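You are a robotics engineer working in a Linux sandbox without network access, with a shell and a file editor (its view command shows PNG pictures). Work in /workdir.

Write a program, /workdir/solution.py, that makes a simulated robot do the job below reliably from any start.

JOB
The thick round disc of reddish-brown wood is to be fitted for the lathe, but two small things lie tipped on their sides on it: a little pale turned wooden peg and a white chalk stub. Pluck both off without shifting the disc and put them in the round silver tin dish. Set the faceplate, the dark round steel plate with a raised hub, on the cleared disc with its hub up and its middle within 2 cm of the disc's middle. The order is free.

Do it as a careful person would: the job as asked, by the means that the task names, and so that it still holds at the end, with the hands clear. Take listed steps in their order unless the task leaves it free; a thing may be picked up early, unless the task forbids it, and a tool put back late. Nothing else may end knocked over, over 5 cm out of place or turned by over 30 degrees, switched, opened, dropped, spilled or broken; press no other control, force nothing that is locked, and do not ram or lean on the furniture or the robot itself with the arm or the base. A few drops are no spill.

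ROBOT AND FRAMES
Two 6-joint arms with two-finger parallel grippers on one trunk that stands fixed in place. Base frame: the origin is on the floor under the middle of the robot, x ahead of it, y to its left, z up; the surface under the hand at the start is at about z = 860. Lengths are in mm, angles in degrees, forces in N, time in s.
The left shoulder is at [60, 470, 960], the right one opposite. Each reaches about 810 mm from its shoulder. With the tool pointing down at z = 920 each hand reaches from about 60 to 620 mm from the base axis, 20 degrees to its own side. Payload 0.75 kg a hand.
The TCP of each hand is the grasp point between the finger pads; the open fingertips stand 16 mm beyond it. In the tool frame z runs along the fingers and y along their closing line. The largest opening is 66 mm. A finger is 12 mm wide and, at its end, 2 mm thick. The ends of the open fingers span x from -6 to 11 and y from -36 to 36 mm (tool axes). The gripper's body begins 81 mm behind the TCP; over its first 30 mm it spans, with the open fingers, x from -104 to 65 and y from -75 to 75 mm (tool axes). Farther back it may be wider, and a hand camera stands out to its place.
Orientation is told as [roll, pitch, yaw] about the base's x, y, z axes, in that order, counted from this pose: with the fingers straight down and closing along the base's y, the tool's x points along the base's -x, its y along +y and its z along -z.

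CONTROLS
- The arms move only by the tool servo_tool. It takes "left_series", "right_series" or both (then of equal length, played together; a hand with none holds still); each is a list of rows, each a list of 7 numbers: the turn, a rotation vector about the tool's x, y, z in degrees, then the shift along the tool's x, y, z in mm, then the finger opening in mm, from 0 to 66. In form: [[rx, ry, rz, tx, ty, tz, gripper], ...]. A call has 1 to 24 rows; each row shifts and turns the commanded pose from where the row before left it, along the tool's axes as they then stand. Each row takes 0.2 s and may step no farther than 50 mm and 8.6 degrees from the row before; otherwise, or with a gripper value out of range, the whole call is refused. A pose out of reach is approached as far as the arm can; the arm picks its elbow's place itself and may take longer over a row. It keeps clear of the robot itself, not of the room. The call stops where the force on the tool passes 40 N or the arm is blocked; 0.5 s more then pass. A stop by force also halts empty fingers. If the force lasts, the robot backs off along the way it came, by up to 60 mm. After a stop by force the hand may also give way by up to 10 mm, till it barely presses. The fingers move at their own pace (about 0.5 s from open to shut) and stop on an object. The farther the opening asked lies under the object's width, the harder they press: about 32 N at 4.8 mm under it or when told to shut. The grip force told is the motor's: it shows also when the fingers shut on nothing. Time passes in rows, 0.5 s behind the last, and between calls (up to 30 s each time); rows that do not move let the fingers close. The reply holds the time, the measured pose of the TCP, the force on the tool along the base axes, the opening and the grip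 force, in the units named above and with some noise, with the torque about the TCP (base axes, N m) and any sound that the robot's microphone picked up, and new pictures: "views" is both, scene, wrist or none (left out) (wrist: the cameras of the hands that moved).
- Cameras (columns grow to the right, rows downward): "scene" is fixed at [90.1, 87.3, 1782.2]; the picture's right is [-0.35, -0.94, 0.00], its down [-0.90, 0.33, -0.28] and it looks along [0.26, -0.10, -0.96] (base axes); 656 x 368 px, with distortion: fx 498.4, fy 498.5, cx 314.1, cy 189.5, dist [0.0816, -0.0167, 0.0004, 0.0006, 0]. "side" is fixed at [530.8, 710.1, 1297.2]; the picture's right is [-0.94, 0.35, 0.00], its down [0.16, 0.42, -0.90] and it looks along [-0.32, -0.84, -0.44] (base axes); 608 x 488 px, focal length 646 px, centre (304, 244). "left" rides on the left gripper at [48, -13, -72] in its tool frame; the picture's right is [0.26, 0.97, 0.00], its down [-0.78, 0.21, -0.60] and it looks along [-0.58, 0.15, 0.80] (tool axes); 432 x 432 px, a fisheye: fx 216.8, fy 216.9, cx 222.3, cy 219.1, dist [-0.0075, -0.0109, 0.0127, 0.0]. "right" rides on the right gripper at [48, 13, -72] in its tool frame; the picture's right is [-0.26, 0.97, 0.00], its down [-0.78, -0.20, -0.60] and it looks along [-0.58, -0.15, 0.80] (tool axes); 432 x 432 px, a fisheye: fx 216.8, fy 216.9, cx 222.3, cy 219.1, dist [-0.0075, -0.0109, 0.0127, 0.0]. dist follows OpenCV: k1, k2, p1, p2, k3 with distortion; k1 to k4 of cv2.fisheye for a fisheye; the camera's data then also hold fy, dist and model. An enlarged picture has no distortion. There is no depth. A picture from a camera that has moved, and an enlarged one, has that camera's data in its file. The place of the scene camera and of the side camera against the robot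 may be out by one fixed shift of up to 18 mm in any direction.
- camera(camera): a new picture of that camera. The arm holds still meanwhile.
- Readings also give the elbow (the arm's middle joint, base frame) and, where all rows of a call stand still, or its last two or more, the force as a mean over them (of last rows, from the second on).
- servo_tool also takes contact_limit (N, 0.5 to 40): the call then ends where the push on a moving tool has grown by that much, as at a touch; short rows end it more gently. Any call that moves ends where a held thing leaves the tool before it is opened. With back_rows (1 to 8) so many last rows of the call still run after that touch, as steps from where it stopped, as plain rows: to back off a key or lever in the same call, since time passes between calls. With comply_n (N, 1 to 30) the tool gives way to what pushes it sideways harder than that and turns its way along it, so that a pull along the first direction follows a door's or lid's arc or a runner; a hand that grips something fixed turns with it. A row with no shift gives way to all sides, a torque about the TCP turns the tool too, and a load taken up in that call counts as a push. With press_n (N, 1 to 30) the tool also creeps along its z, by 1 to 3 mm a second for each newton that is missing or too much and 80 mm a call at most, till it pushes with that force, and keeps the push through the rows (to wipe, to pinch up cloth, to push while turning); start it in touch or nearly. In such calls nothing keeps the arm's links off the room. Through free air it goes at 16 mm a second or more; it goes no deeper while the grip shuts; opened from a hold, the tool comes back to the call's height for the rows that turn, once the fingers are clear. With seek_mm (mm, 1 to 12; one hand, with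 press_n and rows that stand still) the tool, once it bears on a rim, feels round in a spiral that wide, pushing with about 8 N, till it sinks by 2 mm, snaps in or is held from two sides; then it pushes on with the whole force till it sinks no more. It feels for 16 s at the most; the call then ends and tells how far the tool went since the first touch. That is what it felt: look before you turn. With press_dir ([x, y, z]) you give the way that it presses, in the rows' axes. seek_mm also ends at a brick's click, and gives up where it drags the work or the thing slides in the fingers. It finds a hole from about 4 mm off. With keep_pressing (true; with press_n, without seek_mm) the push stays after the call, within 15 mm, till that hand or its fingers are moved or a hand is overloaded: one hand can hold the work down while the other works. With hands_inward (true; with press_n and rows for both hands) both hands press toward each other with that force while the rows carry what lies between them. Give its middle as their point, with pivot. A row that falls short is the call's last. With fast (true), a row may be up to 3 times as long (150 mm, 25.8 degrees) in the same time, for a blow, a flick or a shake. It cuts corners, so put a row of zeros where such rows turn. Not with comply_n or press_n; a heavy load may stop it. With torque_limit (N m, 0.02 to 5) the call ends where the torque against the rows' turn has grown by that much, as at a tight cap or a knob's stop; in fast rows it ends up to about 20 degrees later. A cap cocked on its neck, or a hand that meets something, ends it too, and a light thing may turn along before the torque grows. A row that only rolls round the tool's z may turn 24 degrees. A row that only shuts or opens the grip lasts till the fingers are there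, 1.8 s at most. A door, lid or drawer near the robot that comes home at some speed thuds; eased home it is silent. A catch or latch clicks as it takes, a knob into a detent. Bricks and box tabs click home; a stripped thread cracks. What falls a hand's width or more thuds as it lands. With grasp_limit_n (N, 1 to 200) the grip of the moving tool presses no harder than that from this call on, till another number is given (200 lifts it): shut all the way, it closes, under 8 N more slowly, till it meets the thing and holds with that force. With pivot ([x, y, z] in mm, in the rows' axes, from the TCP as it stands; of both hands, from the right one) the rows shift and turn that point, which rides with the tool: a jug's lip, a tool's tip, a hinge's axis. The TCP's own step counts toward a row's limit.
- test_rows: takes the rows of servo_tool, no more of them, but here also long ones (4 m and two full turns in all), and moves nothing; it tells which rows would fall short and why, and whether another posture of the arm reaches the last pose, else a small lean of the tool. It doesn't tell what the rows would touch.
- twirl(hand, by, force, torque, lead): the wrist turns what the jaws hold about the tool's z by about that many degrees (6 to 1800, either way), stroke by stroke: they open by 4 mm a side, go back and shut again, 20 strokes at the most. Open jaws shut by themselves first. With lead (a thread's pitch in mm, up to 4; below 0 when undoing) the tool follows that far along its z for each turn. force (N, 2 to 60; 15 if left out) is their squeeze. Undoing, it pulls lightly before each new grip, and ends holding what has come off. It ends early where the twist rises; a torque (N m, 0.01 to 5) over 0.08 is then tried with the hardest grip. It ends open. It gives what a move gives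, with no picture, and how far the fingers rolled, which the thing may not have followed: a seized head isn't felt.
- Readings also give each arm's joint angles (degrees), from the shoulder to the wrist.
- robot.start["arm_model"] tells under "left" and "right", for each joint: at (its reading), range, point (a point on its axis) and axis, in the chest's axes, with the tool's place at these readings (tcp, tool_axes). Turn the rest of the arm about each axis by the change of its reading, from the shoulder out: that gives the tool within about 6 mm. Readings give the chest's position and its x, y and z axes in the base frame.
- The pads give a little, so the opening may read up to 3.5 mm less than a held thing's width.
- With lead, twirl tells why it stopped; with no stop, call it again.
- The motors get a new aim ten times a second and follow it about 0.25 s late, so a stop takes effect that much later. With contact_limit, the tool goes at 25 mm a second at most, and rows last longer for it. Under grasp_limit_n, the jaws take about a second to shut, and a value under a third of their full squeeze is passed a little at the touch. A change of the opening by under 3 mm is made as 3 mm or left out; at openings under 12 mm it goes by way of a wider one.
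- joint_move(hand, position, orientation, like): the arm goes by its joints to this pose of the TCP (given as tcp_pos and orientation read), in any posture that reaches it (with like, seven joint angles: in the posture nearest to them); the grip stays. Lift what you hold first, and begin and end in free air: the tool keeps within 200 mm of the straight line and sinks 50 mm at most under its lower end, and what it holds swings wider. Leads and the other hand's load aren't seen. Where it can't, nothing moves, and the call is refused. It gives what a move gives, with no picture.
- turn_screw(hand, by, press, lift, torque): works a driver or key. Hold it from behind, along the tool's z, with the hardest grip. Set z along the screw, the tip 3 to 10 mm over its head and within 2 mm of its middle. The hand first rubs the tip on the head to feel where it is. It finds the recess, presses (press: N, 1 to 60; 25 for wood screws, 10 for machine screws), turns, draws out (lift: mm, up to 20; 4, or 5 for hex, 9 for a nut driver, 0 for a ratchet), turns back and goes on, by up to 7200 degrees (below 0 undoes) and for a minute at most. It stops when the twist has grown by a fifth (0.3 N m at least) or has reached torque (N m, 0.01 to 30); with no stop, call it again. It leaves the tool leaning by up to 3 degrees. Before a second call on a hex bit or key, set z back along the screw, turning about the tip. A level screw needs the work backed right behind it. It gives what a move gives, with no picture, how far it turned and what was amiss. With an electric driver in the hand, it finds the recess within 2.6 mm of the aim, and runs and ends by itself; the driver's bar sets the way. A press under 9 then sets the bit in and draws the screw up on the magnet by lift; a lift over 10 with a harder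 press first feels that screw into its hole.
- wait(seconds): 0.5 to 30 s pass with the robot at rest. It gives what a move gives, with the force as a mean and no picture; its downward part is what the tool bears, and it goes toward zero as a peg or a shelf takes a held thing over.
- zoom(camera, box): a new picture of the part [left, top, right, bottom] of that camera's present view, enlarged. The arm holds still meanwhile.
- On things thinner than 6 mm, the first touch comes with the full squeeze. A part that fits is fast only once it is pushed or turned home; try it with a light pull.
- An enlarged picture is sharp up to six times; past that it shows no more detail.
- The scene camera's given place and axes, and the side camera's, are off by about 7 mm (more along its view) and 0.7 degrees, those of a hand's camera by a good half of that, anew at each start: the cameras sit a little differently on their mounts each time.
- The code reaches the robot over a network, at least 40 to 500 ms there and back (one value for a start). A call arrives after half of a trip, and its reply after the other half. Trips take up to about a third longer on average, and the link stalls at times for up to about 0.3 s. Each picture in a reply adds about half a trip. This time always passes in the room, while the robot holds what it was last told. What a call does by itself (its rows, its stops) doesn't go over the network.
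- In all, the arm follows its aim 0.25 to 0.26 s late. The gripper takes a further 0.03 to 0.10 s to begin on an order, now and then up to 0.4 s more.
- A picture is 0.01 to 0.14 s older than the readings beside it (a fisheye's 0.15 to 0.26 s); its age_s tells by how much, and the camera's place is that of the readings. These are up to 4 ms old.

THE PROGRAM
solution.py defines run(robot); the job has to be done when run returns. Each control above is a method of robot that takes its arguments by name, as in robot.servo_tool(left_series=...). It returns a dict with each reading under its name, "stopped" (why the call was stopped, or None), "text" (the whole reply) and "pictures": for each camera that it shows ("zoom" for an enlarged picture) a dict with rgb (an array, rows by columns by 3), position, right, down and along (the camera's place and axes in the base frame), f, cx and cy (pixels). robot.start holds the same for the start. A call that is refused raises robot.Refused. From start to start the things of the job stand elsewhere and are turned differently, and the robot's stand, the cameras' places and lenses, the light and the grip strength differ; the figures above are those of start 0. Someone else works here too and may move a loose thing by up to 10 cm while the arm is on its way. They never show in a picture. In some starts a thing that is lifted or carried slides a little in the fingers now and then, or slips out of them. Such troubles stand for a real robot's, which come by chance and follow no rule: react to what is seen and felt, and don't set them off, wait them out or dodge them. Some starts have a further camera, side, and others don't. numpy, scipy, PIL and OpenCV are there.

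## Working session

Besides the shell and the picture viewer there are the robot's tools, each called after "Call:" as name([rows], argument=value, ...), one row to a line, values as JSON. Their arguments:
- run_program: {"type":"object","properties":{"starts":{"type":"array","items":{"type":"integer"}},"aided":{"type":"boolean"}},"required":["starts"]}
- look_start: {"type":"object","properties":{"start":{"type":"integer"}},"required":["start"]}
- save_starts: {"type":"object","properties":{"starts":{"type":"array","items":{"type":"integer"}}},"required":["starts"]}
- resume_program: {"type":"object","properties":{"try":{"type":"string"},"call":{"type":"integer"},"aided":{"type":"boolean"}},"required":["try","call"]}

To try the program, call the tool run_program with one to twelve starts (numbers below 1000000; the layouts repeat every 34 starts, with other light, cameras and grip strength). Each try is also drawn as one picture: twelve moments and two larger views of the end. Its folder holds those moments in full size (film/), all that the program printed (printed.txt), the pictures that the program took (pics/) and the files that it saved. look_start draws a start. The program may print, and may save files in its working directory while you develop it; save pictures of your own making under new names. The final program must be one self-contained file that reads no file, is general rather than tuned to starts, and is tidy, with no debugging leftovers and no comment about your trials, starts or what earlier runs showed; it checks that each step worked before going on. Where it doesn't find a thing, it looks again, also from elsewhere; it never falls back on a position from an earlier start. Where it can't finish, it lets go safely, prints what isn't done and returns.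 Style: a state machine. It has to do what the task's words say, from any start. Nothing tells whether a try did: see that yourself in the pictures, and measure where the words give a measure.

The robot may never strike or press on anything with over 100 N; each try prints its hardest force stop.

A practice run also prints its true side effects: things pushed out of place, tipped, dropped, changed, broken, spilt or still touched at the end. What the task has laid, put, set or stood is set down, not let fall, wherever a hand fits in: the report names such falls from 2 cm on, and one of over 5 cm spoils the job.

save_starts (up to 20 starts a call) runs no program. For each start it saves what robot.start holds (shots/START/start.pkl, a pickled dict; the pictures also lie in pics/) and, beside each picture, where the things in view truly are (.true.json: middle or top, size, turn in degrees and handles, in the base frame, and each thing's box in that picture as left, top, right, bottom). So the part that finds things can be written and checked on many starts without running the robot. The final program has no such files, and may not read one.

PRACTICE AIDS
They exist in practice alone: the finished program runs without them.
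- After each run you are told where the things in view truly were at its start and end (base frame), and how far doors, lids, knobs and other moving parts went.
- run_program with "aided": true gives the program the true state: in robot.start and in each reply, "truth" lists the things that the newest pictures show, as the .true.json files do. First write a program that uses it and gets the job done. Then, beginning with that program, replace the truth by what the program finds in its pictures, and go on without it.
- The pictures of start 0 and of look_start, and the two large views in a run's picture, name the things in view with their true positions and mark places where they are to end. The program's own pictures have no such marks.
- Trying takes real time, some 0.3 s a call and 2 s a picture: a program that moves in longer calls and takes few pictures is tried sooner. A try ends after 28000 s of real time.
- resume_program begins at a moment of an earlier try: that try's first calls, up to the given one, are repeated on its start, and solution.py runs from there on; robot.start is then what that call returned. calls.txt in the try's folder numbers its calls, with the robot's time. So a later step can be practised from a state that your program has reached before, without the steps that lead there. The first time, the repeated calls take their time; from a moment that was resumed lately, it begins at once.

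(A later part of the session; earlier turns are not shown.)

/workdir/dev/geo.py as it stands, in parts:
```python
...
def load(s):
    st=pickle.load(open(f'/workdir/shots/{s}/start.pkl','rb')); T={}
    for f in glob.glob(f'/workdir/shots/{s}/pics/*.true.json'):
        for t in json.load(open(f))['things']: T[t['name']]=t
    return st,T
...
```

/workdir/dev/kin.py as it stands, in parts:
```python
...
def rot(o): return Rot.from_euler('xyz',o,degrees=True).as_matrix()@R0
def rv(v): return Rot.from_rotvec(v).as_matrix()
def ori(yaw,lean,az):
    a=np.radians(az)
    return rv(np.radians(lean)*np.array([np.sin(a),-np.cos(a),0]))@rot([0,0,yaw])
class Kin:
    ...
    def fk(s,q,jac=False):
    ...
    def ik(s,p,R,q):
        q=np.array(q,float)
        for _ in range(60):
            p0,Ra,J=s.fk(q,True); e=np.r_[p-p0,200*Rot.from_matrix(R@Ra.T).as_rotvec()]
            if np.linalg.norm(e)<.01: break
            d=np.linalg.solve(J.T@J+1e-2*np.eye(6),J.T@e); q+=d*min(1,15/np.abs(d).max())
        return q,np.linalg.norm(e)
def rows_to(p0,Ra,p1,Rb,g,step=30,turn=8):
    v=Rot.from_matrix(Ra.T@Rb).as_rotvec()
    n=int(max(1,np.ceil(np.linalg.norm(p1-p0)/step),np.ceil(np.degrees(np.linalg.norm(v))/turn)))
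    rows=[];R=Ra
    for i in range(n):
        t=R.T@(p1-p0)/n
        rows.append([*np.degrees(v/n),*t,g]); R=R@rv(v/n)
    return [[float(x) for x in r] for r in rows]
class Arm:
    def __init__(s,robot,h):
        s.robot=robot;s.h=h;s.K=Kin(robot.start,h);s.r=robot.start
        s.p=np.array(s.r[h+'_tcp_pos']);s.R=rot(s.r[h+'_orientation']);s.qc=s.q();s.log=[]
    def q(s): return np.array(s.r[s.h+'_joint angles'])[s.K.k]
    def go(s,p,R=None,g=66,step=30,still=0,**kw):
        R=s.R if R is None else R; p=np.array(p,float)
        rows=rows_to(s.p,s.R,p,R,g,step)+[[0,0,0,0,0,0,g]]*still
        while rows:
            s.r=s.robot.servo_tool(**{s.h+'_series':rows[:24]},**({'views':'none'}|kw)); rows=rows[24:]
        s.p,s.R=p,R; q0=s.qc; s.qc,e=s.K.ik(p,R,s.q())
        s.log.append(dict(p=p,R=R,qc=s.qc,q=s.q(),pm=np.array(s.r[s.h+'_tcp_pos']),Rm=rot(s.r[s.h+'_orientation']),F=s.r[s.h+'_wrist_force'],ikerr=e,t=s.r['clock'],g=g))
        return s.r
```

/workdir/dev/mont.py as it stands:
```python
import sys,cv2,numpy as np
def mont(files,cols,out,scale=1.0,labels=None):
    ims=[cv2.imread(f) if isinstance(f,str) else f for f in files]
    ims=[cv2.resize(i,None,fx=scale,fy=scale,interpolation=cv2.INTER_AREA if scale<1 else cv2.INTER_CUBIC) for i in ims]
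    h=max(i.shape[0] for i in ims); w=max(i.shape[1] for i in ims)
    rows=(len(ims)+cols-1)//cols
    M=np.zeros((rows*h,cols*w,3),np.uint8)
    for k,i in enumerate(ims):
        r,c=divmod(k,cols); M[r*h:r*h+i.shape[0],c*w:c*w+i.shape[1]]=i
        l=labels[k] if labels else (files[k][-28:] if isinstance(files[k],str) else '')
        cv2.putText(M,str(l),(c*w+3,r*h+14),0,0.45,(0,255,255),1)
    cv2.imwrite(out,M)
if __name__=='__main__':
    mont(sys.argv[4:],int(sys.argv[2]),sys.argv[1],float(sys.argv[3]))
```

Call:
run_program(starts=[0,1,2])

```text
start 0: the program ran to its end; ended at 40 s after 46 calls; force stops 0; side effects: none; picture: runs/006_start0/film.png
truly, at the start (base frame, mm): small turned peg middle [400.0, -51.0, 922.0], turned -90.0 degrees; tin dish middle [324.0, -197.0, 878.0], turned 4.0 degrees; chalk stub middle [335.0, -50.0, 920.0], turned -90.0 degrees; lathe faceplate middle [458.0, 252.0, 874.0], turned 26.0 degrees; cherry bowl blank middle [370.0, -50.0, 885.0], turned -90.0 degrees; maple blank middle [600.0, -130.0, 880.0], turned 2.0 degrees; cherry blank middle [605.0, -205.0, 880.0], turned -3.0 degrees; pencil middle [600.0, -280.0, 864.0], turned -5.0 degrees; speed dial middle [532.0, 344.0, 967.0], turned to 0.0 degrees (shut 0.0, open 270.0); lathe switch middle [537.0, 392.0, 965.0], turned to -16.0 degrees (shut -16.0, open 16.0); sliding caliper middle [564.0, -430.0, 863.0], turned 90.0 degrees
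truly, at the end (base frame, mm): small turned peg middle [400.0, -51.0, 922.0], turned -90.0 degrees; tin dish middle [324.0, -197.0, 878.0], turned 4.0 degrees; chalk stub middle [335.0, -50.0, 920.0], turned -90.0 degrees; lathe faceplate middle [458.0, 252.0, 874.0], turned 26.0 degrees; cherry bowl blank middle [370.0, -50.0, 885.0], turned -90.0 degrees; maple blank middle [600.0, -130.0, 880.0], turned 2.0 degrees; lathe switch middle [537.0, 392.0, 965.0], turned to -16.0 degrees (shut -16.0, open 16.0); cherry blank middle [605.0, -205.0, 880.0], turned -3.0 degrees; speed dial middle [532.0, 344.0, 967.0], turned to 0.0 degrees (shut 0.0, open 270.0); pencil middle [600.0, -280.0, 864.0], turned -5.0 degrees; parting tool middle [711.0, 19.0, 877.0], turned 1.0 degrees; spindle gouge middle [711.0, 87.0, 877.0], turned -1.0 degrees; tool rest base lever middle [554.0, 689.0, 1000.0], turned to -0.0 degrees (shut 0.0, open 60.0); clump of shavings before the tailstock middle [558.0, 528.0, 869.0], turned -90.0 degrees; round-nose scraper middle [711.0, -49.0, 877.0], turned -2.0 degrees; tool rest post lever middle [587.0, 676.0, 1060.0], turned to 0.0 degrees (shut 0.0, open 70.0)
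truly, parts that move: speed dial turns from 0 (shut) to 270 (open) degrees: 0 at the start, 0 to 0 on the way, 0 at the end; lathe switch turns from -16 (shut) to 16 (open) degrees: -16 at the start, -16 to -16 on the way, -16 at the end; tailstock screw handwheel turns from 0 (shut) to 360 (open) degrees: -0 at the start, -0 to -0 on the way, -0 at the end; tailstock slides from 0 (shut) to 200 (open) mm: 0 at the start, 0 to 0 on the way, 0 at the end; tool rest base slides from 0 (shut) to 30 (open) mm: 0 at the start, 0 to 0 on the way, 0 at the end; tool rest base lever turns from 0 (shut) to 60 (open) degrees: -0 at the start, -0 to -0 on the way, -0 at the end; tool rest post lever turns from 0 (shut) to 70 (open) degrees: 0 at the start, 0 to 0 on the way, 0 at the end

start 1: the program ran to its end; ended at 40 s after 46 calls; force stops 0; side effects: none; picture: runs/006_start1/film.png
truly, at the start (base frame, mm): small turned peg middle [450.0, -1.0, 922.0], turned -90.0 degrees; tin dish middle [393.0, -237.0, 878.0], turned -162.0 degrees; chalk stub middle [385.0, 0.0, 920.0], turned -90.0 degrees; lathe faceplate middle [498.0, 136.0, 874.0], turned 103.0 degrees; cherry bowl blank middle [420.0, 0.0, 885.0], turned -90.0 degrees; maple blank middle [650.0, -80.0, 880.0], turned 2.0 degrees; cherry blank middle [655.0, -155.0, 880.0], turned -3.0 degrees
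truly, at the end (base frame, mm): small turned peg middle [450.0, -1.0, 922.0], turned -90.0 degrees; tin dish middle [393.0, -237.0, 878.0], turned -162.0 degrees; chalk stub middle [385.0, 0.0, 920.0], turned -90.0 degrees; lathe faceplate middle [498.0, 136.0, 874.0], turned 103.0 degrees; cherry bowl blank middle [420.0, 0.0, 885.0], turned -90.0 degrees; maple blank middle [650.0, -80.0, 880.0], turned 2.0 degrees; cherry blank middle [655.0, -155.0, 880.0], turned -3.0 degrees; lathe switch middle [588.0, 441.0, 965.0], turned to -16.0 degrees (shut -16.0, open 16.0); speed dial middle [582.0, 394.0, 967.0], turned to 0.0 degrees (shut 0.0, open 270.0); pencil middle [650.0, -230.0, 864.0], turned -5.0 degrees; clump of shavings before the tailstock middle [608.0, 578.0, 869.0], turned -90.0 degrees; parting tool middle [761.0, 69.0, 877.0], turned 1.0 degrees; spindle gouge middle [761.0, 137.0, 877.0], turned -1.0 degrees; round-nose scraper middle [761.0, 1.0, 877.0], turned -2.0 degrees; tool rest base lever middle [604.0, 739.0, 1000.0], turned to -0.0 degrees (shut 0.0, open 60.0); tailstock screw handwheel middle [700.0, 510.0, 1129.0], turned to -0.0 degrees (shut 0.0, open 360.0)
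truly, parts that move: tailstock slides from 0 (shut) to 200 (open) mm: 0 at the start, 0 to 0 on the way, 0 at the end; lathe switch turns from -16 (shut) to 16 (open) degrees: -16 at the start, -16 to -16 on the way, -16 at the end; speed dial turns from 0 (shut) to 270 (open) degrees: 0 at the start, 0 to 0 on the way, 0 at the end; tool rest base lever turns from 0 (shut) to 60 (open) degrees: -0 at the start, -0 to -0 on the way, -0 at the end; tailstock screw handwheel turns from 0 (shut) to 360 (open) degrees: -0 at the start, -0 to -0 on the way, -0 at the end

start 2: the program ran to its end; ended at 43 s after 46 calls; force stops 0; side effects: none; picture: runs/006_start2/film.png
truly, at the start (base frame, mm): small turned peg middle [400.0, -51.0, 922.0], turned -90.0 degrees; tin dish middle [368.0, -205.0, 878.0], turned -111.0 degrees; chalk stub middle [335.0, -50.0, 920.0], turned -90.0 degrees; lathe faceplate middle [265.0, 223.0, 874.0], turned -17.0 degrees; cherry bowl blank middle [370.0, -50.0, 885.0], turned -90.0 degrees; maple blank middle [600.0, -130.0, 880.0], turned 2.0 degrees; cherry blank middle [605.0, -205.0, 880.0], turned -3.0 degrees; pencil middle [600.0, -280.0, 864.0], turned -5.0 degrees; sliding caliper middle [564.0, -430.0, 863.0], turned 90.0 degrees; spindle gouge middle [711.0, 87.0, 877.0], turned -1.0 degrees
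truly, at the end (base frame, mm): small turned peg middle [400.0, -51.0, 922.0], turned -90.0 degrees; tin dish middle [368.0, -205.0, 878.0], turned -111.0 degrees; chalk stub middle [335.0, -50.0, 920.0], turned -90.0 degrees; lathe faceplate middle [265.0, 223.0, 874.0], turned -17.0 degrees; cherry bowl blank middle [370.0, -50.0, 885.0], turned -90.0 degrees; maple blank middle [600.0, -130.0, 880.0], turned 2.0 degrees; lathe switch middle [537.0, 392.0, 965.0], turned to -16.0 degrees (shut -16.0, open 16.0); cherry blank middle [605.0, -205.0, 880.0], turned -3.0 degrees; speed dial middle [532.0, 344.0, 967.0], turned to 0.0 degrees (shut 0.0, open 270.0); spindle gouge middle [711.0, 87.0, 877.0], turned -1.0 degrees; parting tool middle [711.0, 19.0, 877.0], turned 1.0 degrees; pencil middle [600.0, -280.0, 864.0], turned -5.0 degrees; tool rest base lever middle [554.0, 689.0, 1000.0], turned to -0.0 degrees (shut 0.0, open 60.0); clump of shavings before the tailstock middle [558.0, 528.0, 869.0], turned -90.0 degrees; round-nose scraper middle [711.0, -49.0, 877.0], turned -2.0 degrees; tool rest post lever middle [587.0, 676.0, 1060.0], turned to 0.0 degrees (shut 0.0, open 70.0)
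truly, parts that move: tool rest base lever turns from 0 (shut) to 60 (open) degrees: -0 at the start, -0 to -0 on the way, -0 at the end; tailstock screw handwheel turns from 0 (shut) to 360 (open) degrees: -0 at the start, -0 to -0 on the way, -0 at the end; tailstock slides from 0 (shut) to 200 (open) mm: 0 at the start, 0 to 0 on the way, 0 at the end; lathe switch turns from -16 (shut) to 16 (open) degrees: -16 at the start, -16 to -16 on the way, -16 at the end; speed dial turns from 0 (shut) to 270 (open) degrees: 0 at the start, 0 to 0 on the way, 0 at the end; tool rest post lever turns from 0 (shut) to 70 (open) degrees: 0 at the start, 0 to 0 on the way, 0 at the end
```

```bash
cd /workdir; python3 - <<'E'
import pickle,glob,numpy as np
import cv2
np.set_printoptions(suppress=True,precision=2,linewidth=200,formatter={'float':lambda x:f'{x:5.2f}'})
ds=sorted(glob.glob('runs/*'))[-3:]
Ls=[pickle.load(open(glob.glob(d+'/**/log.pkl',recursive=True)[0],'rb')) for d in ds]
L=Ls[0]
for i in range(1,len(L)):
    print(i,'dq',L[i]['qc']-L[i-1]['qc'],'e',*[(l[i]['q']-l[i]['qc']) for l in Ls[:2]],np.round(L[i]['pm']-L[i]['p']).astype(int),np.round(Ls[1][i]['pm']-Ls[1][i]['p']).astype(int),np.round(Ls[2][i]['pm']-Ls[2][i]['p']).astype(int))
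E
```

```text
1 dq [ 0.00  0.03  0.15  0.03 -0.16 -0.07] e [ 0.29 -0.68  0.24 -0.41  0.38  0.70] [ 0.00 -0.40  0.20  0.19  0.24 -0.09] [-4  0  4] [-1 -1  2] [-3 -2  2]
2 dq [ 0.00  0.06  0.30  0.07 -0.33 -0.14] e [ 0.19 -0.43 -0.05 -0.17  0.41  0.45] [-0.00 -0.46 -0.09  0.13  0.47 -0.05] [-2  0  4] [-1 -1  4] [-1 -1  4]
3 dq [ 0.00  0.09  0.44  0.10 -0.49 -0.22] e [ 0.09 -0.42 -0.49 -0.08  0.50  0.37] [-0.00 -0.55 -0.43  0.13  0.46 -0.13] [-1  0  7] [0 0 7] [0 0 7]
4 dq [ 0.00  0.13  0.57  0.14 -0.65 -0.29] e [ 0.09 -0.55 -0.66 -0.11  0.65  0.36] [-0.00 -0.38 -0.60  0.09  0.51 -0.14] [0 1 8] [0 0 6] [0 0 8]
5 dq [ 0.00  0.36  1.37  0.36 -1.61 -0.74] e [-0.01 -0.72 -0.43 -0.08  0.66  0.20] [ 0.00 -0.34 -0.67  0.13  0.62 -0.10] [-1  0  9] [1 1 7] [0 1 8]
6 dq [-0.00 -0.04 -0.13 -0.04  0.16  0.07] e [-0.01 -0.68 -0.19 -0.04  0.40  0.12] [-0.10 -0.30 -0.54  0.16  0.46 -0.18] [-1  0  7] [1 1 6] [0 1 6]
7 dq [-0.00 -0.08 -0.27 -0.07  0.32  0.15] e [-0.01 -0.60  0.07  0.03  0.08 -0.03] [-0.10 -0.22 -0.27  0.24  0.14 -0.32] [-1  0  5] [0 1 4] [0 0 4]
8 dq [-0.00 -0.11 -0.41 -0.11  0.48  0.22] e [-0.01 -0.49  0.28  0.14  0.10 -0.05] [-0.10 -0.11  0.14  0.35 -0.14 -0.45] [-1 -1  3] [0 0 0] [-1 -1  1]
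9 dq [-0.00 -0.14 -0.55 -0.14  0.64  0.29] e [-0.00 -0.35  0.44  0.19 -0.04 -0.04] [-0.10  0.12  0.30  0.49  0.01 -0.44] [-1 -1  0] [-1  0 -2] [-2 -1 -3]
10 dq [ 0.00 -0.30 -1.46 -0.34  1.64  0.73] e [-0.01 -0.05  1.19  0.03 -0.48 -0.17] [-0.10  0.43  0.55  0.43 -0.12 -0.47] [-2 -2 -7] [-1  0 -6] [-2 -1 -6]
11 dq [ 0.01  0.20 -0.32 -0.03  0.10  0.06] e [-0.02 -0.25  0.91  0.05 -0.38 -0.23] [-0.11  0.23  0.37  0.45 -0.02 -0.43] [-2 -2 -3] [-1 -1 -4] [-2 -1 -3]
12 dq [ 0.03  0.41 -0.64 -0.05  0.21  0.12] e [-0.05 -0.66  0.76  0.00 -0.29 -0.06] [-0.14 -0.19  0.52  0.51 -0.03 -0.45] [-1 -2  1] [-1 -1 -1] [-1 -1  2]
13 dq [ 0.04  0.62 -0.98 -0.08  0.32  0.19] e [-0.09 -0.88  0.83  0.08 -0.31 -0.14] [-0.19 -0.41  0.40  0.39  0.05 -0.34] [-1 -2  3] [-1 -1  2] [-1 -2  2]
14 dq [ 0.06  0.84 -1.33 -0.11  0.44  0.25] e [-0.15 -0.82  0.96  0.09 -0.45 -0.30] [-0.24 -0.45  0.62  0.49 -0.09 -0.50] [-1 -3  2] [-1 -2  1] [-1 -2  2]
15 dq [ 0.14  2.15 -3.45 -0.27  1.17  0.65] e [-0.08 -0.97  1.21  0.05 -0.51 -0.15] [-0.28 -0.49  0.58  0.46 -0.16 -0.35] [-2 -3  2] [ 0 -2  2] [ 0 -2  2]
16 dq [-0.01 -0.22  0.35  0.03 -0.12 -0.07] e [-0.07 -0.75  0.66  0.03 -0.29 -0.08] [-0.16 -0.17  0.02  0.43  0.07 -0.28] [-1 -2  3] [ 0 -1  2] [ 0 -1  2]
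17 dq [-0.03 -0.44  0.70  0.05 -0.24 -0.13] e [-0.04 -0.21 -0.05 -0.03 -0.05  0.05] [-0.14  0.26 -0.58  0.38  0.31 -0.15] [0 0 3] [2 1 1] [1 0 1]
18 dq [-0.04 -0.64  1.03  0.08 -0.35 -0.19] e [-0.00  0.43 -0.38 -0.10  0.30  0.24] [-0.10  0.90 -0.62  0.30  0.56 -0.05] [ 0  1 -2] [ 1  1 -5] [ 2  0 -6]
19 dq [-0.06 -0.85  1.36  0.11 -0.45 -0.26] e [ 0.05  1.28 -0.44 -0.21  0.35  0.30] [-0.04  1.75 -0.68  0.19  0.61 -0.10] [  0   1 -10] [  1   2 -12] [  2   1 -13]
20 dq [-0.14 -2.07  3.27  0.26 -1.06 -0.63] e [ 0.19  1.75 -0.11 -0.17  0.22  0.13] [-0.00  1.73 -0.65  0.13  0.68 -0.07] [ -1   2 -16] [  1   2 -12] [  1   2 -15]
21 dq [-0.12  0.02 -0.04  0.04  0.06 -0.12] e [ 0.22  1.53  0.13 -0.21  0.16  0.25] [-0.08  1.71 -0.51  0.19  0.52 -0.15] [ -2   1 -16] [  1   1 -13] [  0   2 -15]
22 dq [-0.24  0.05 -0.08  0.08  0.11 -0.24] e [ 0.26  1.48  0.21 -0.19  0.05  0.29] [-0.03  1.56 -0.43  0.11  0.41 -0.10] [ -1   1 -15] [  1   1 -13] [ -1   2 -15]
23 dq [-0.37  0.08 -0.12  0.11  0.17 -0.36] e [ 0.43  1.40  0.33 -0.30 -0.13  0.46] [ 0.03  1.48 -0.31  0.10  0.23 -0.14] [ -2   2 -15] [  1   1 -12] [  0   2 -14]
24 dq [-0.49  0.11 -0.17  0.15  0.24 -0.48] e [ 0.32  1.19  0.30 -0.25 -0.06  0.33] [ 0.02  1.37 -0.14  0.15  0.10 -0.07] [ -2   1 -14] [  1   1 -12] [  0   1 -14]
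25 dq [-1.22  0.31 -0.48  0.36  0.61 -1.17] e [ 0.23  0.88 -0.01 -0.31  0.03  0.31] [-0.06  1.06  0.35  0.19 -0.01 -0.19] [-1  1 -9] [  0   0 -12] [ -1   0 -14]
26 dq [ 0.12 -0.03  0.05 -0.04 -0.06  0.12] e [ 0.11  0.91 -0.17 -0.18  0.09  0.19] [-0.18  1.09  0.20  0.23  0.15 -0.31] [ 0  1 -8] [  0  -1 -11] [  0   0 -14]
27 dq [ 0.24 -0.06  0.10 -0.07 -0.12  0.23] e [-0.13  0.98 -0.27 -0.11  0.21 -0.04] [-0.33  1.16  0.10  0.30  0.27 -0.54] [ 2  0 -8] [  1  -1 -11] [  1  -2 -13]
28 dq [ 0.36 -0.09  0.15 -0.11 -0.18  0.35] e [-0.20  1.07 -0.31  0.00  0.40 -0.19] [-0.29  1.25 -0.05  0.40  0.46 -0.39] [ 2 -1 -8] [  1  -1 -11] [  1  -1 -13]
29 dq [ 0.49 -0.12  0.18 -0.15 -0.24  0.47] e [-0.28  1.19 -0.20  0.05  0.44 -0.27] [-0.38  1.27 -0.24  0.55  0.60 -0.47] [  2  -2 -10] [  2  -1 -11] [  1  -1 -12]
30 dq [ 1.22 -0.26  0.41 -0.38 -0.58  1.20] e [-0.11  1.45 -0.31  0.03  0.42 -0.07] [-0.40  1.53 -0.45  0.53  0.58 -0.57] [  1   0 -11] [  3   0 -11] [  2   0 -12]
31 dq [ 0.34  2.58 -5.04 -0.93  4.03  1.52] e [-0.04 -0.63  0.43 -0.14 -0.21  0.01] [-0.24 -0.66  0.80  0.56 -0.45 -0.59] [ 0 -2  3] [ 0 -2  2] [-1 -2  2]
32 dq [ 0.25 -2.55  4.53  1.17 -3.77 -1.49] e [-0.10  2.12 -0.70 -0.31  0.56  0.10] [-0.09  1.80 -0.74 -0.31  0.62  0.40] [  2   1 -16] [  2   1 -12] [  3   1 -13]
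33 dq [-0.31 -1.26  3.38  0.51 -2.42 -0.35] e [ 0.32  1.68 -0.48 -0.42  0.68  0.35] [ 0.02  1.66 -0.52  0.09  0.44 -0.34] [ -1   1 -14] [  0   2 -12] [  1   2 -14]
34 dq [-0.38  1.09 -2.75  0.33  3.84 -0.56] e [ 0.10  0.49  0.47 -0.24 -0.07  0.01] [ 0.10  0.57  0.43 -0.14 -0.21 -0.09] [-1 -1 -7] [-1  0 -8] [ -1   0 -10]
35 dq [ 0.82 -4.62  7.27 -0.98 -3.82  0.52] e [-0.12  1.81 -0.89  0.04  1.05  0.09] [-0.11  1.69 -0.84  0.14  0.72 -0.11] [  1   1 -12] [  2   1 -10] [  3   2 -12]
36 dq [-3.89  5.63 -7.40  3.89  1.97 -4.85] e [ 0.17 -0.72  0.71 -0.36 -0.12  0.24] [ 0.17 -0.34  0.17 -0.35  0.14  0.54] [-3 -1  2] [-2 -1  2] [-3 -2  2]
37 dq [ 2.88 -4.23  4.96 -4.63 -2.54  4.79] e [-0.21  2.10 -0.95  0.37  0.62 -0.15] [-0.41  1.88 -0.70  0.68  0.38 -0.55] [  2   2 -13] [  3   2 -12] [  2   1 -14]
38 dq [-0.26  2.02 -2.70  0.93  1.80  0.03] e [ 0.15 -0.02 -0.05 -0.16  0.22 -0.08] [ 0.05 -0.34  0.20 -0.36  0.09  0.22] [-1  0  0] [ 0 -1  2] [-3 -2 -5]
39 dq [ 0.83  3.68 -6.75 -1.18  3.78  2.60] e [-0.28 -0.31 -0.21  0.02  0.34 -0.09] [-0.07 -0.53  0.46  0.22 -0.00  0.02] [ 2 -2  5] [-1 -2  2] [-1 -4  1]
40 dq [-1.19 -3.51  4.89  0.03 -2.93 -2.74] e [ 0.11  2.11 -0.79 -0.01  0.67 -0.15] [ 0.11  1.88 -0.83  0.10  0.63  0.16] [  1   2 -15] [  1   3 -13] [  0   2 -14]
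41 dq [ 1.40  2.28 -1.03 -0.32  0.21  1.93] e [-0.29 -0.27  0.43  0.12  0.25 -0.47] [-0.29 -0.39  0.29  0.32  0.11 -0.67] [ 0 -3 -1] [ 0 -2  2] [-1 -3  2]
42 dq [-0.55  0.86  0.16  2.53 -0.89 -1.61] e [ 0.06 -0.43  0.18 -0.32  0.75  0.04] [ 0.06 -0.56  0.04 -0.21  0.20 -0.06] [-2 -2  2] [ 0 -1  5] [-3 -2  2]
43 dq [ 1.27 -3.02  2.03 -1.65 -1.72  2.57] e [-0.21  2.09 -0.86  0.33  0.77 -0.22] [-0.20  1.87 -0.80  0.24  0.73 -0.12] [  2   1 -15] [  2   1 -13] [  3   0 -13]
44 dq [-0.75 -0.98  0.46 -1.36  0.41 -0.84] e [ 0.15  1.97 -0.62  0.09  0.36  0.22] [-0.05  1.75 -0.76  0.49  0.32 -0.28] [  1   3 -15] [  2   3 -12] [  0   3 -12]
```

```bash
cd /workdir
python3 - <<'E'
s=open('dev/kin.py').read()
s=s[:s.index('class Arm:')]
s+='''class Arm:
    def __init__(s,robot,h):
        s.robot=robot;s.h=h;s.K=Kin(robot.start,h);s.r=robot.start
        s.p=np.array(s.r[h+'_tcp_pos']);s.R=rot(s.r[h+'_orientation']);s.log=[];s.pics=[]
        s.lag={1:np.array([-.2,-.7,-.7,-.25,-.25,-.25]),-1:np.array([.2,1.8,.7,.25,.6,.25])}
    def q(s): return np.array(s.r[s.h+'_joint angles'])[s.K.k]
    def pose(s): return np.array(s.r[s.h+'_tcp_pos']),rot(s.r[s.h+'_orientation'])
    def raw(s,p,R,g,step=30,still=0,**kw):
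        rows=rows_to(s.p,s.R,p,R,g,step)+[[0,0,0,0,0,0,g]]*still
        while rows:
            s.r=s.robot.servo_tool(**{s.h+'_series':rows[:24]},**({'views':'none'}|kw)); rows=rows[24:]
            if s.r['stopped']: print('STOP',s.r['stopped'])
        s.p,s.R=p,R
    def go(s,p,R,g=66,n=1,**kw):
        p=np.array(p,float)
        for it in range(n):
            q0=s.q(); qt,e=s.K.ik(p,R,q0); d=qt-q0
            pm,Rm=s.pose()
            far=np.linalg.norm(pm-p)>60
            if far:
                v=Rot.from_matrix(R@Rm.T).as_rotvec()
                d=(qt-s.K.ik(p+(pm-p)*.15,rv(-v*.15)@R,qt)[0])
            w=np.clip(d/.15,-1,1)
            lag=(s.lag[1]*(1+w)+s.lag[-1]*(1-w))/2
            qc=qt-lag
            s.raw(*s.K.fk(qc),g,**kw)
            q=s.q(); err=q-qt
            for j in range(6):
                if abs(w[j])==1: s.lag[int(w[j])][j]+=0.6*err[j]
            pm,Rm=s.pose()
            s.log.append(dict(p=p,R=R,qc=qc,qt=qt,q=q,q0=q0,pm=pm,Rm=Rm,ikerr=e,it=it,F=s.r[s.h+'_wrist_force']))
    def look(s,tag,cam=None):
        r=s.robot.camera(camera=cam or s.h)
        s.pics.append(dict(tag=tag,h=s.h,pic=r['pictures'][cam or s.h],truth=r.get('truth'),q=s.q(),pose=s.pose(),r=s.r['text'],width=s.r[s.h+'_gripper_width'],keys=list(r)))
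        return r
def lean(az,t): return ori(az,t,az)
'''
open('dev/kin.py','w').write(s)
E
cat dev/kin.py > solution.py; cat >> solution.py <<'E'
def run(robot):
    L=Arm(robot,'left');A=Arm(robot,'right')
    T={t['name']:np.array(t['centre']) for t in robot.start['truth'] if 'centre' in t}
    def upd(r):
        for t in r['truth']:
            if t['name'] in T and np.linalg.norm(T[t['name']]-t['centre'])>3: print('MOVED',t['name'],T[t['name']],t['centre'],t.get('yaw'))
            T[t['name']]=np.array(t['centre'])
    def up(R): 
        u=np.array([0,0,1.])-R[:,2]; return u/np.linalg.norm(u)
    def fit(a,p,az,t0):
        for t in range(t0,60,3):
            R=lean(az,t); 
            if all(np.linalg.norm(p+up(R)*d-R[:,2]*200-a.K.pt[1])<585 for d in (0,60,110)): return R
    L.go([280,500,1080],rot([0,0,0])); A.go([280,-500,1080],rot([0,0,0]))
    upd(L.look('scene','scene'))
    for name,dz,t0,ds in (('small turned peg',9,28,(110,55)),('chalk stub',11,20,(55,))):
        for d in ds:
            p=T[name]+[0,0,dz]; R=fit(A,p,90,t0)
            A.go(p+up(R)*d,R,n=2); upd(A.look(f'{name} {d}'))
    A.go(A.pose()[0]+[0,-30,40],R)
    for z in (1010,945):
        A.go([*T['tin dish'][:2],z],lean(60,0),n=2); upd(A.look(f'dish {z}'))
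    A.go([*T['tin dish'][:2],960],lean(60,0),g=22); upd(A.look(f'dish g22'))
    A.go([*T['tin dish'][:2],1030],lean(60,0))
    A.go([280,-500,1080],rot([0,0,0]))
    for d in (120,60):
        p=T['lathe faceplate']+[0,0,16]; R=fit(L,p,-5,27)
        L.go(p+up(R)*d,R,n=2); upd(L.look(f'plate {d}'))
    L.go(p+up(R)*130,R)
    for d in (110,60):
        p=T['cherry bowl blank']+[0,0,55]; v=p-L.K.pt[1]; R=fit(L,p,np.degrees(np.arctan2(v[1],v[0])),27)
        L.go(p+up(R)*d,R,n=2); upd(L.look(f'disc {d}'))
    pickle.dump(dict(log=A.log+L.log,pics=A.pics+L.pics,model=robot.start['arm_model']),open('log.pkl','wb'))
E
```

```text
(no output)
```

Call:
run_program(starts=[3,6,25,32], aided=true)

```text
start 3: the program ran to its end; ended at 47 s after 36 calls; force stops 0; side effects: none; picture: runs/007_start3/film.png
truly, at the start (base frame, mm): small turned peg middle [400.0, 99.0, 922.0], turned -90.0 degrees; tin dish middle [378.0, -211.0, 878.0], turned 79.0 degrees; chalk stub middle [335.0, 100.0, 920.0], turned -90.0 degrees; lathe faceplate middle [442.0, 382.0, 874.0], turned 18.0 degrees; cherry bowl blank middle [370.0, 100.0, 885.0], turned -90.0 degrees; maple blank middle [600.0, 20.0, 880.0], turned 2.0 degrees; cherry blank middle [605.0, -55.0, 880.0], turned -3.0 degrees; pencil middle [600.0, -130.0, 864.0], turned -5.0 degrees; speed dial middle [532.0, 494.0, 967.0], turned to 0.0 degrees (shut 0.0, open 270.0)
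truly, at the end (base frame, mm): small turned peg middle [400.0, 99.0, 922.0], turned -90.0 degrees; tin dish middle [378.0, -211.0, 878.0], turned 79.0 degrees; chalk stub middle [335.0, 100.0, 920.0], turned -90.0 degrees; lathe faceplate middle [442.0, 382.0, 874.0], turned 18.0 degrees; cherry bowl blank middle [370.0, 100.0, 885.0], turned -90.0 degrees; maple blank middle [600.0, 20.0, 880.0], turned 2.0 degrees; cherry blank middle [605.0, -55.0, 880.0], turned -3.0 degrees; pencil middle [600.0, -130.0, 864.0], turned -5.0 degrees; spindle gouge middle [711.0, 237.0, 877.0], turned -1.0 degrees; parting tool middle [711.0, 169.0, 877.0], turned 1.0 degrees; caliper slider middle [555.0, -341.0, 864.0], slid to -0.0 (shut 0.0, open 120.0); round-nose scraper middle [711.0, 101.0, 877.0], turned -2.0 degrees; sliding caliper middle [564.0, -280.0, 863.0], turned 90.0 degrees; speed dial middle [532.0, 494.0, 967.0], turned to 0.0 degrees (shut 0.0, open 270.0); roughing gouge middle [711.0, 305.0, 877.0], turned 2.0 degrees; copper ferrule middle [760.0, -60.0, 933.0], turned -90.0 degrees
truly, parts that move: speed dial turns from 0 (shut) to 270 (open) degrees: 0 at the start, 0 to 0 on the way, 0 at the end; lathe switch turns from -16 (shut) to 16 (open) degrees: -16 at the start, -16 to -16 on the way, -16 at the end; tailstock screw handwheel turns from 0 (shut) to 360 (open) degrees: -0 at the start, -0 to -0 on the way, -0 at the end; tailstock slides from 0 (shut) to 200 (open) mm: 0 at the start, 0 to 0 on the way, 0 at the end; tool rest post lever turns from 0 (shut) to 70 (open) degrees: 0 at the start, 0 to 0 on the way, 0 at the end; caliper slider slides from 0 (shut) to 120 (open) mm: -0 at the start, -0 to -0 on the way, -0 at the end
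MOVED copper ferrule [ 720. -160.  867.] [760.0, -60.0, 933.0] -90.0

start 6: the program ran to its end; ended at 40 s after 36 calls; force stops 0; side effects: none; picture: runs/007_start6/film.png
truly, at the start (base frame, mm): small turned peg middle [450.0, -51.0, 922.0], turned -90.0 degrees; tin dish middle [395.0, -286.0, 878.0], turned 110.0 degrees; chalk stub middle [385.0, -50.0, 920.0], turned -90.0 degrees; lathe faceplate middle [487.0, 167.0, 874.0], turned -143.0 degrees; cherry bowl blank middle [420.0, -50.0, 885.0], turned -90.0 degrees; maple blank middle [650.0, -130.0, 880.0], turned 2.0 degrees; cherry blank middle [655.0, -205.0, 880.0], turned -3.0 degrees; pencil middle [650.0, -280.0, 864.0], turned -5.0 degrees; speed dial middle [582.0, 344.0, 967.0], turned to 0.0 degrees (shut 0.0, open 270.0)
truly, at the end (base frame, mm): small turned peg middle [450.0, -51.0, 922.0], turned -90.0 degrees; tin dish middle [395.0, -286.0, 878.0], turned 110.0 degrees; chalk stub middle [385.0, -50.0, 920.0], turned -90.0 degrees; lathe faceplate middle [487.0, 167.0, 874.0], turned -143.0 degrees; cherry bowl blank middle [420.0, -50.0, 885.0], turned -90.0 degrees; maple blank middle [650.0, -130.0, 880.0], turned 2.0 degrees; cherry blank middle [655.0, -205.0, 880.0], turned -3.0 degrees; spindle gouge middle [761.0, 87.0, 877.0], turned -1.0 degrees; parting tool middle [761.0, 19.0, 877.0], turned 1.0 degrees; pencil middle [650.0, -280.0, 864.0], turned -5.0 degrees; round-nose scraper middle [760.0, -49.0, 877.0], turned -2.0 degrees; caliper slider middle [605.0, -491.0, 864.0], slid to -0.0 (shut 0.0, open 120.0); sliding caliper middle [614.0, -430.0, 863.0], turned 90.0 degrees; speed dial middle [582.0, 344.0, 967.0], turned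 to 0.0 degrees (shut 0.0, open 270.0); roughing gouge middle [761.0, 155.0, 877.0], turned 2.0 degrees; copper ferrule middle [810.0, -210.0, 933.0], turned -90.0 degrees
truly, parts that move: speed dial turns from 0 (shut) to 270 (open) degrees: 0 at the start, 0 to 0 on the way, 0 at the end; lathe switch turns from -16 (shut) to 16 (open) degrees: -16 at the start, -16 to -16 on the way, -16 at the end; tool rest base lever turns from 0 (shut) to 60 (open) degrees: -0 at the start, -0 to -0 on the way, -0 at the end; tool rest post lever turns from 0 (shut) to 70 (open) degrees: 0 at the start, 0 to 0 on the way, 0 at the end; tool rest post slides from 0 (shut) to 22 (open) mm: -0 at the start, -0 to -0 on the way, -0 at the end; tool rest turns from -60 (shut) to 60 (open) degrees: -0 at the start, -0 to -0 on the way, -0 at the end; caliper slider slides from 0 (shut) to 120 (open) mm: -0 at the start, -0 to -0 on the way, -0 at the end; tailstock screw handwheel turns from 0 (shut) to 360 (open) degrees: -0 at the start, -0 to -0 on the way, -0 at the end
MOVED copper ferrule [ 770. -310.  867.] [810.0, -210.0, 933.0] -90.0

start 25: the program ran to its end; ended at 47 s after 36 calls; force stops 0; side effects: none; picture: runs/007_start25/film.png
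truly, at the start (base frame, mm): small turned peg middle [450.0, 49.0, 922.0], turned -90.0 degrees; tin dish middle [323.0, -247.0, 878.0], turned -57.0 degrees; chalk stub middle [385.0, 50.0, 920.0], turned -90.0 degrees; lathe faceplate middle [369.0, 364.0, 874.0], turned 43.0 degrees; cherry bowl blank middle [420.0, 50.0, 885.0], turned -90.0 degrees; speed dial middle [582.0, 444.0, 967.0], turned to 0.0 degrees (shut 0.0, open 270.0); maple blank middle [650.0, -30.0, 880.0], turned 2.0 degrees; lathe switch middle [587.0, 492.0, 965.0], turned to -16.0 degrees (shut -16.0, open 16.0); cherry blank middle [655.0, -105.0, 880.0], turned -3.0 degrees
truly, at the end (base frame, mm): small turned peg middle [450.0, 49.0, 922.0], turned -90.0 degrees; tin dish middle [323.0, -247.0, 878.0], turned -57.0 degrees; chalk stub middle [385.0, 50.0, 920.0], turned -90.0 degrees; lathe faceplate middle [369.0, 364.0, 874.0], turned 43.0 degrees; cherry bowl blank middle [420.0, 50.0, 885.0], turned -90.0 degrees; maple blank middle [650.0, -30.0, 880.0], turned 2.0 degrees; cherry blank middle [655.0, -105.0, 880.0], turned -3.0 degrees; spindle gouge middle [761.0, 187.0, 877.0], turned -1.0 degrees; pencil middle [650.0, -180.0, 864.0], turned -5.0 degrees; parting tool middle [761.0, 119.0, 877.0], turned 1.0 degrees; round-nose scraper middle [761.0, 51.0, 877.0], turned -2.0 degrees; caliper slider middle [606.0, -391.0, 864.0], slid to -0.0 (shut 0.0, open 120.0); speed dial middle [582.0, 444.0, 967.0], turned to 0.0 degrees (shut 0.0, open 270.0); sliding caliper middle [614.0, -330.0, 863.0], turned 90.0 degrees; roughing gouge middle [761.0, 255.0, 877.0], turned 2.0 degrees; copper ferrule middle [810.0, -110.0, 933.0], turned -90.0 degrees
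truly, parts that move: speed dial turns from 0 (shut) to 270 (open) degrees: 0 at the start, 0 to 0 on the way, 0 at the end; lathe switch turns from -16 (shut) to 16 (open) degrees: -16 at the start, -16 to -16 on the way, -16 at the end; tailstock screw handwheel turns from 0 (shut) to 360 (open) degrees: -0 at the start, -0 to -0 on the way, -0 at the end; tool rest base lever turns from 0 (shut) to 60 (open) degrees: -0 at the start, -0 to -0 on the way, -0 at the end; caliper slider slides from 0 (shut) to 120 (open) mm: -0 at the start, -0 to -0 on the way, -0 at the end
MOVED copper ferrule [ 770. -210.  867.] [810.0, -110.0, 933.0] -90.0

start 32: the program ran to its end; ended at 52 s after 36 calls; force stops 0; side effects: none; picture: runs/007_start32/film.png
truly, at the start (base frame, mm): small turned peg middle [400.0, -51.0, 922.0], turned -90.0 degrees; tin dish middle [383.0, -295.0, 878.0], turned -51.0 degrees; chalk stub middle [335.0, -50.0, 920.0], turned -90.0 degrees; lathe faceplate middle [304.0, 252.0, 874.0], turned 100.0 degrees; cherry bowl blank middle [370.0, -50.0, 885.0], turned -90.0 degrees; maple blank middle [600.0, -130.0, 880.0], turned 2.0 degrees; cherry blank middle [605.0, -205.0, 880.0], turned -3.0 degrees; pencil middle [600.0, -280.0, 864.0], turned -5.0 degrees; speed dial middle [532.0, 344.0, 967.0], turned to 0.0 degrees (shut 0.0, open 270.0); lathe switch middle [537.0, 392.0, 965.0], turned to -16.0 degrees (shut -16.0, open 16.0); sliding caliper middle [564.0, -430.0, 863.0], turned 90.0 degrees
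truly, at the end (base frame, mm): small turned peg middle [400.0, -51.0, 922.0], turned -90.0 degrees; tin dish middle [383.0, -295.0, 878.0], turned -51.0 degrees; chalk stub middle [335.0, -50.0, 920.0], turned -90.0 degrees; lathe faceplate middle [304.0, 252.0, 874.0], turned 100.0 degrees; cherry bowl blank middle [370.0, -50.0, 885.0], turned -90.0 degrees; maple blank middle [600.0, -130.0, 880.0], turned 2.0 degrees; cherry blank middle [605.0, -205.0, 880.0], turned -3.0 degrees; caliper slider middle [556.0, -491.0, 864.0], slid to -0.0 (shut 0.0, open 120.0); sliding caliper middle [564.0, -430.0, 863.0], turned 90.0 degrees; pencil middle [600.0, -280.0, 864.0], turned -5.0 degrees; spindle gouge middle [711.0, 87.0, 877.0], turned -1.0 degrees; parting tool middle [711.0, 19.0, 877.0], turned 1.0 degrees; round-nose scraper middle [711.0, -49.0, 877.0], turned -2.0 degrees; half-inch copper pipe middle [615.0, -445.0, 868.0], turned -89.0 degrees; speed dial middle [532.0, 344.0, 967.0], turned to 0.0 degrees (shut 0.0, open 270.0); roughing gouge middle [711.0, 155.0, 877.0], turned 2.0 degrees
truly, parts that move: speed dial turns from 0 (shut) to 270 (open) degrees: 0 at the start, 0 to 0 on the way, 0 at the end; lathe switch turns from -16 (shut) to 16 (open) degrees: -16 at the start, -16 to -16 on the way, -16 at the end; tool rest base lever turns from 0 (shut) to 60 (open) degrees: -0 at the start, -0 to -0 on the way, -0 at the end; tailstock screw handwheel turns from 0 (shut) to 360 (open) degrees: -0 at the start, -0 to -0 on the way, -0 at the end; tailstock slides from 0 (shut) to 200 (open) mm: 0 at the start, 0 to 0 on the way, 0 at the end; tool rest turns from -60 (shut) to 60 (open) degrees: -0 at the start, -0 to -0 on the way, -0 at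 the end; tool rest post lever turns from 0 (shut) to 70 (open) degrees: 0 at the start, 0 to 0 on the way, 0 at the end; caliper slider slides from 0 (shut) to 120 (open) mm: -0 at the start, -0 to -0 on the way, -0 at the end
```

```bash
cd /workdir/dev; python3 - <<'E'
from geo import *
from mont import mont
np.set_printoptions(suppress=True,precision=1,linewidth=200)
ims=[];lab=[]
for s in (3,6,25,32):
    D=pickle.load(open(glob.glob(f'../runs/007_start{s}/**/log.pkl',recursive=True)[0],'rb'))
    print(s,' '.join(f"{l['it']}:{np.round(l['pm']-l['p']).astype(int)}" for l in D['log']))
    if s in (3,32):
        for p in D['pics']:
            if p['tag']!='scene': ims.append(p['pic']['rgb'][...,::-1].copy()); lab.append(f"{s} {p['tag']}")
print(D['pics'][1]['keys'])
mont(ims,5,'m.png',0.85,lab)
E
```

```text
3 0:[-7  1  1] 0:[-2  0  0] 1:[-2  3  1] 0:[-1  1  1] 1:[-3  3 -4] 0:[ 2  0 -6] 1:[ 0 -1 -5] 0:[-6  4  3] 0:[-4  0  2] 1:[-4 -3  0] 0:[3 4 4] 1:[2 2 1] 0:[0 0 0] 0:[ 1 -1  2] 0:[ 0 -3  0] 0:[ 0  0 -5] 0:[-2 -1 -1] 1:[ 1 -1  0] 0:[ 0 -1  1] 1:[ 0 -2  0] 0:[0 1 5] 0:[ 3  2 -1] 1:[ 0 -1  1] 0:[2 1 0] 1:[0 0 1]
6 0:[-2  1  2] 0:[ 0 -1 -1] 1:[ 0  1 -1] 0:[-1  1  0] 1:[-2  1 -2] 0:[ 1  1 -4] 1:[ 0 -1 -2] 0:[-1  2  0] 0:[-2  1  3] 1:[ 0 -1  1] 0:[-1 -1  0] 1:[3 1 0] 0:[-1 -1  2] 0:[ 0  0 -1] 0:[ 0 -1  0] 0:[-3  0 -1] 0:[-1 -1  0] 1:[ 0 -2  0] 0:[-4 -6  1] 1:[-2 -3  0] 0:[-1  1  1] 0:[-1  0 -1] 1:[-1 -2  0] 0:[1 1 3] 1:[ 3  2 -1]
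25 0:[-3  1  2] 0:[-1  0 -1] 1:[ 0  2 -3] 0:[-1  1 -1] 1:[-2  2  0] 0:[ 1  1 -2] 1:[ 0  0 -1] 0:[-4  4  1] 0:[-1  0  5] 1:[ 0 -2  0] 0:[-1 -2 -1] 1:[ 0 -1 -2] 0:[ 0 -2  2] 0:[ 0 -1  0] 0:[-1  0  0] 0:[-2 -1  1] 0:[-2  0  0] 1:[0 0 0] 0:[ 0 -1  1] 1:[ 0  0 -1] 0:[-1 -1  3] 0:[-1 -1 -3] 1:[ 0 -3 -3] 0:[ 0 -1 -1] 1:[ 1  0 -1]
32 0:[-6  0  2] 0:[-1 -1  0] 1:[2 2 1] 0:[0 0 5] 1:[ 0  1 -1] 0:[ 0  0 -6] 1:[-2  1 -4] 0:[-6  4  0] 0:[-2  0  3] 1:[1 0 1] 0:[1 0 1] 1:[-2 -1 -3] 0:[-1 -1 -2] 0:[-2  0 -1] 0:[0 1 2] 0:[-1  1 -1] 0:[1 1 3] 1:[ 0 -2  1] 0:[-6 -1 -3] 1:[-1 -1  0] 0:[0 0 6] 0:[-2  1 -5] 1:[ 0 -1  1] 0:[ 0 -1 -6] 1:[-1  0 -5]
['stopped', 'text', 'taken', 'truth', 'pictures']
```

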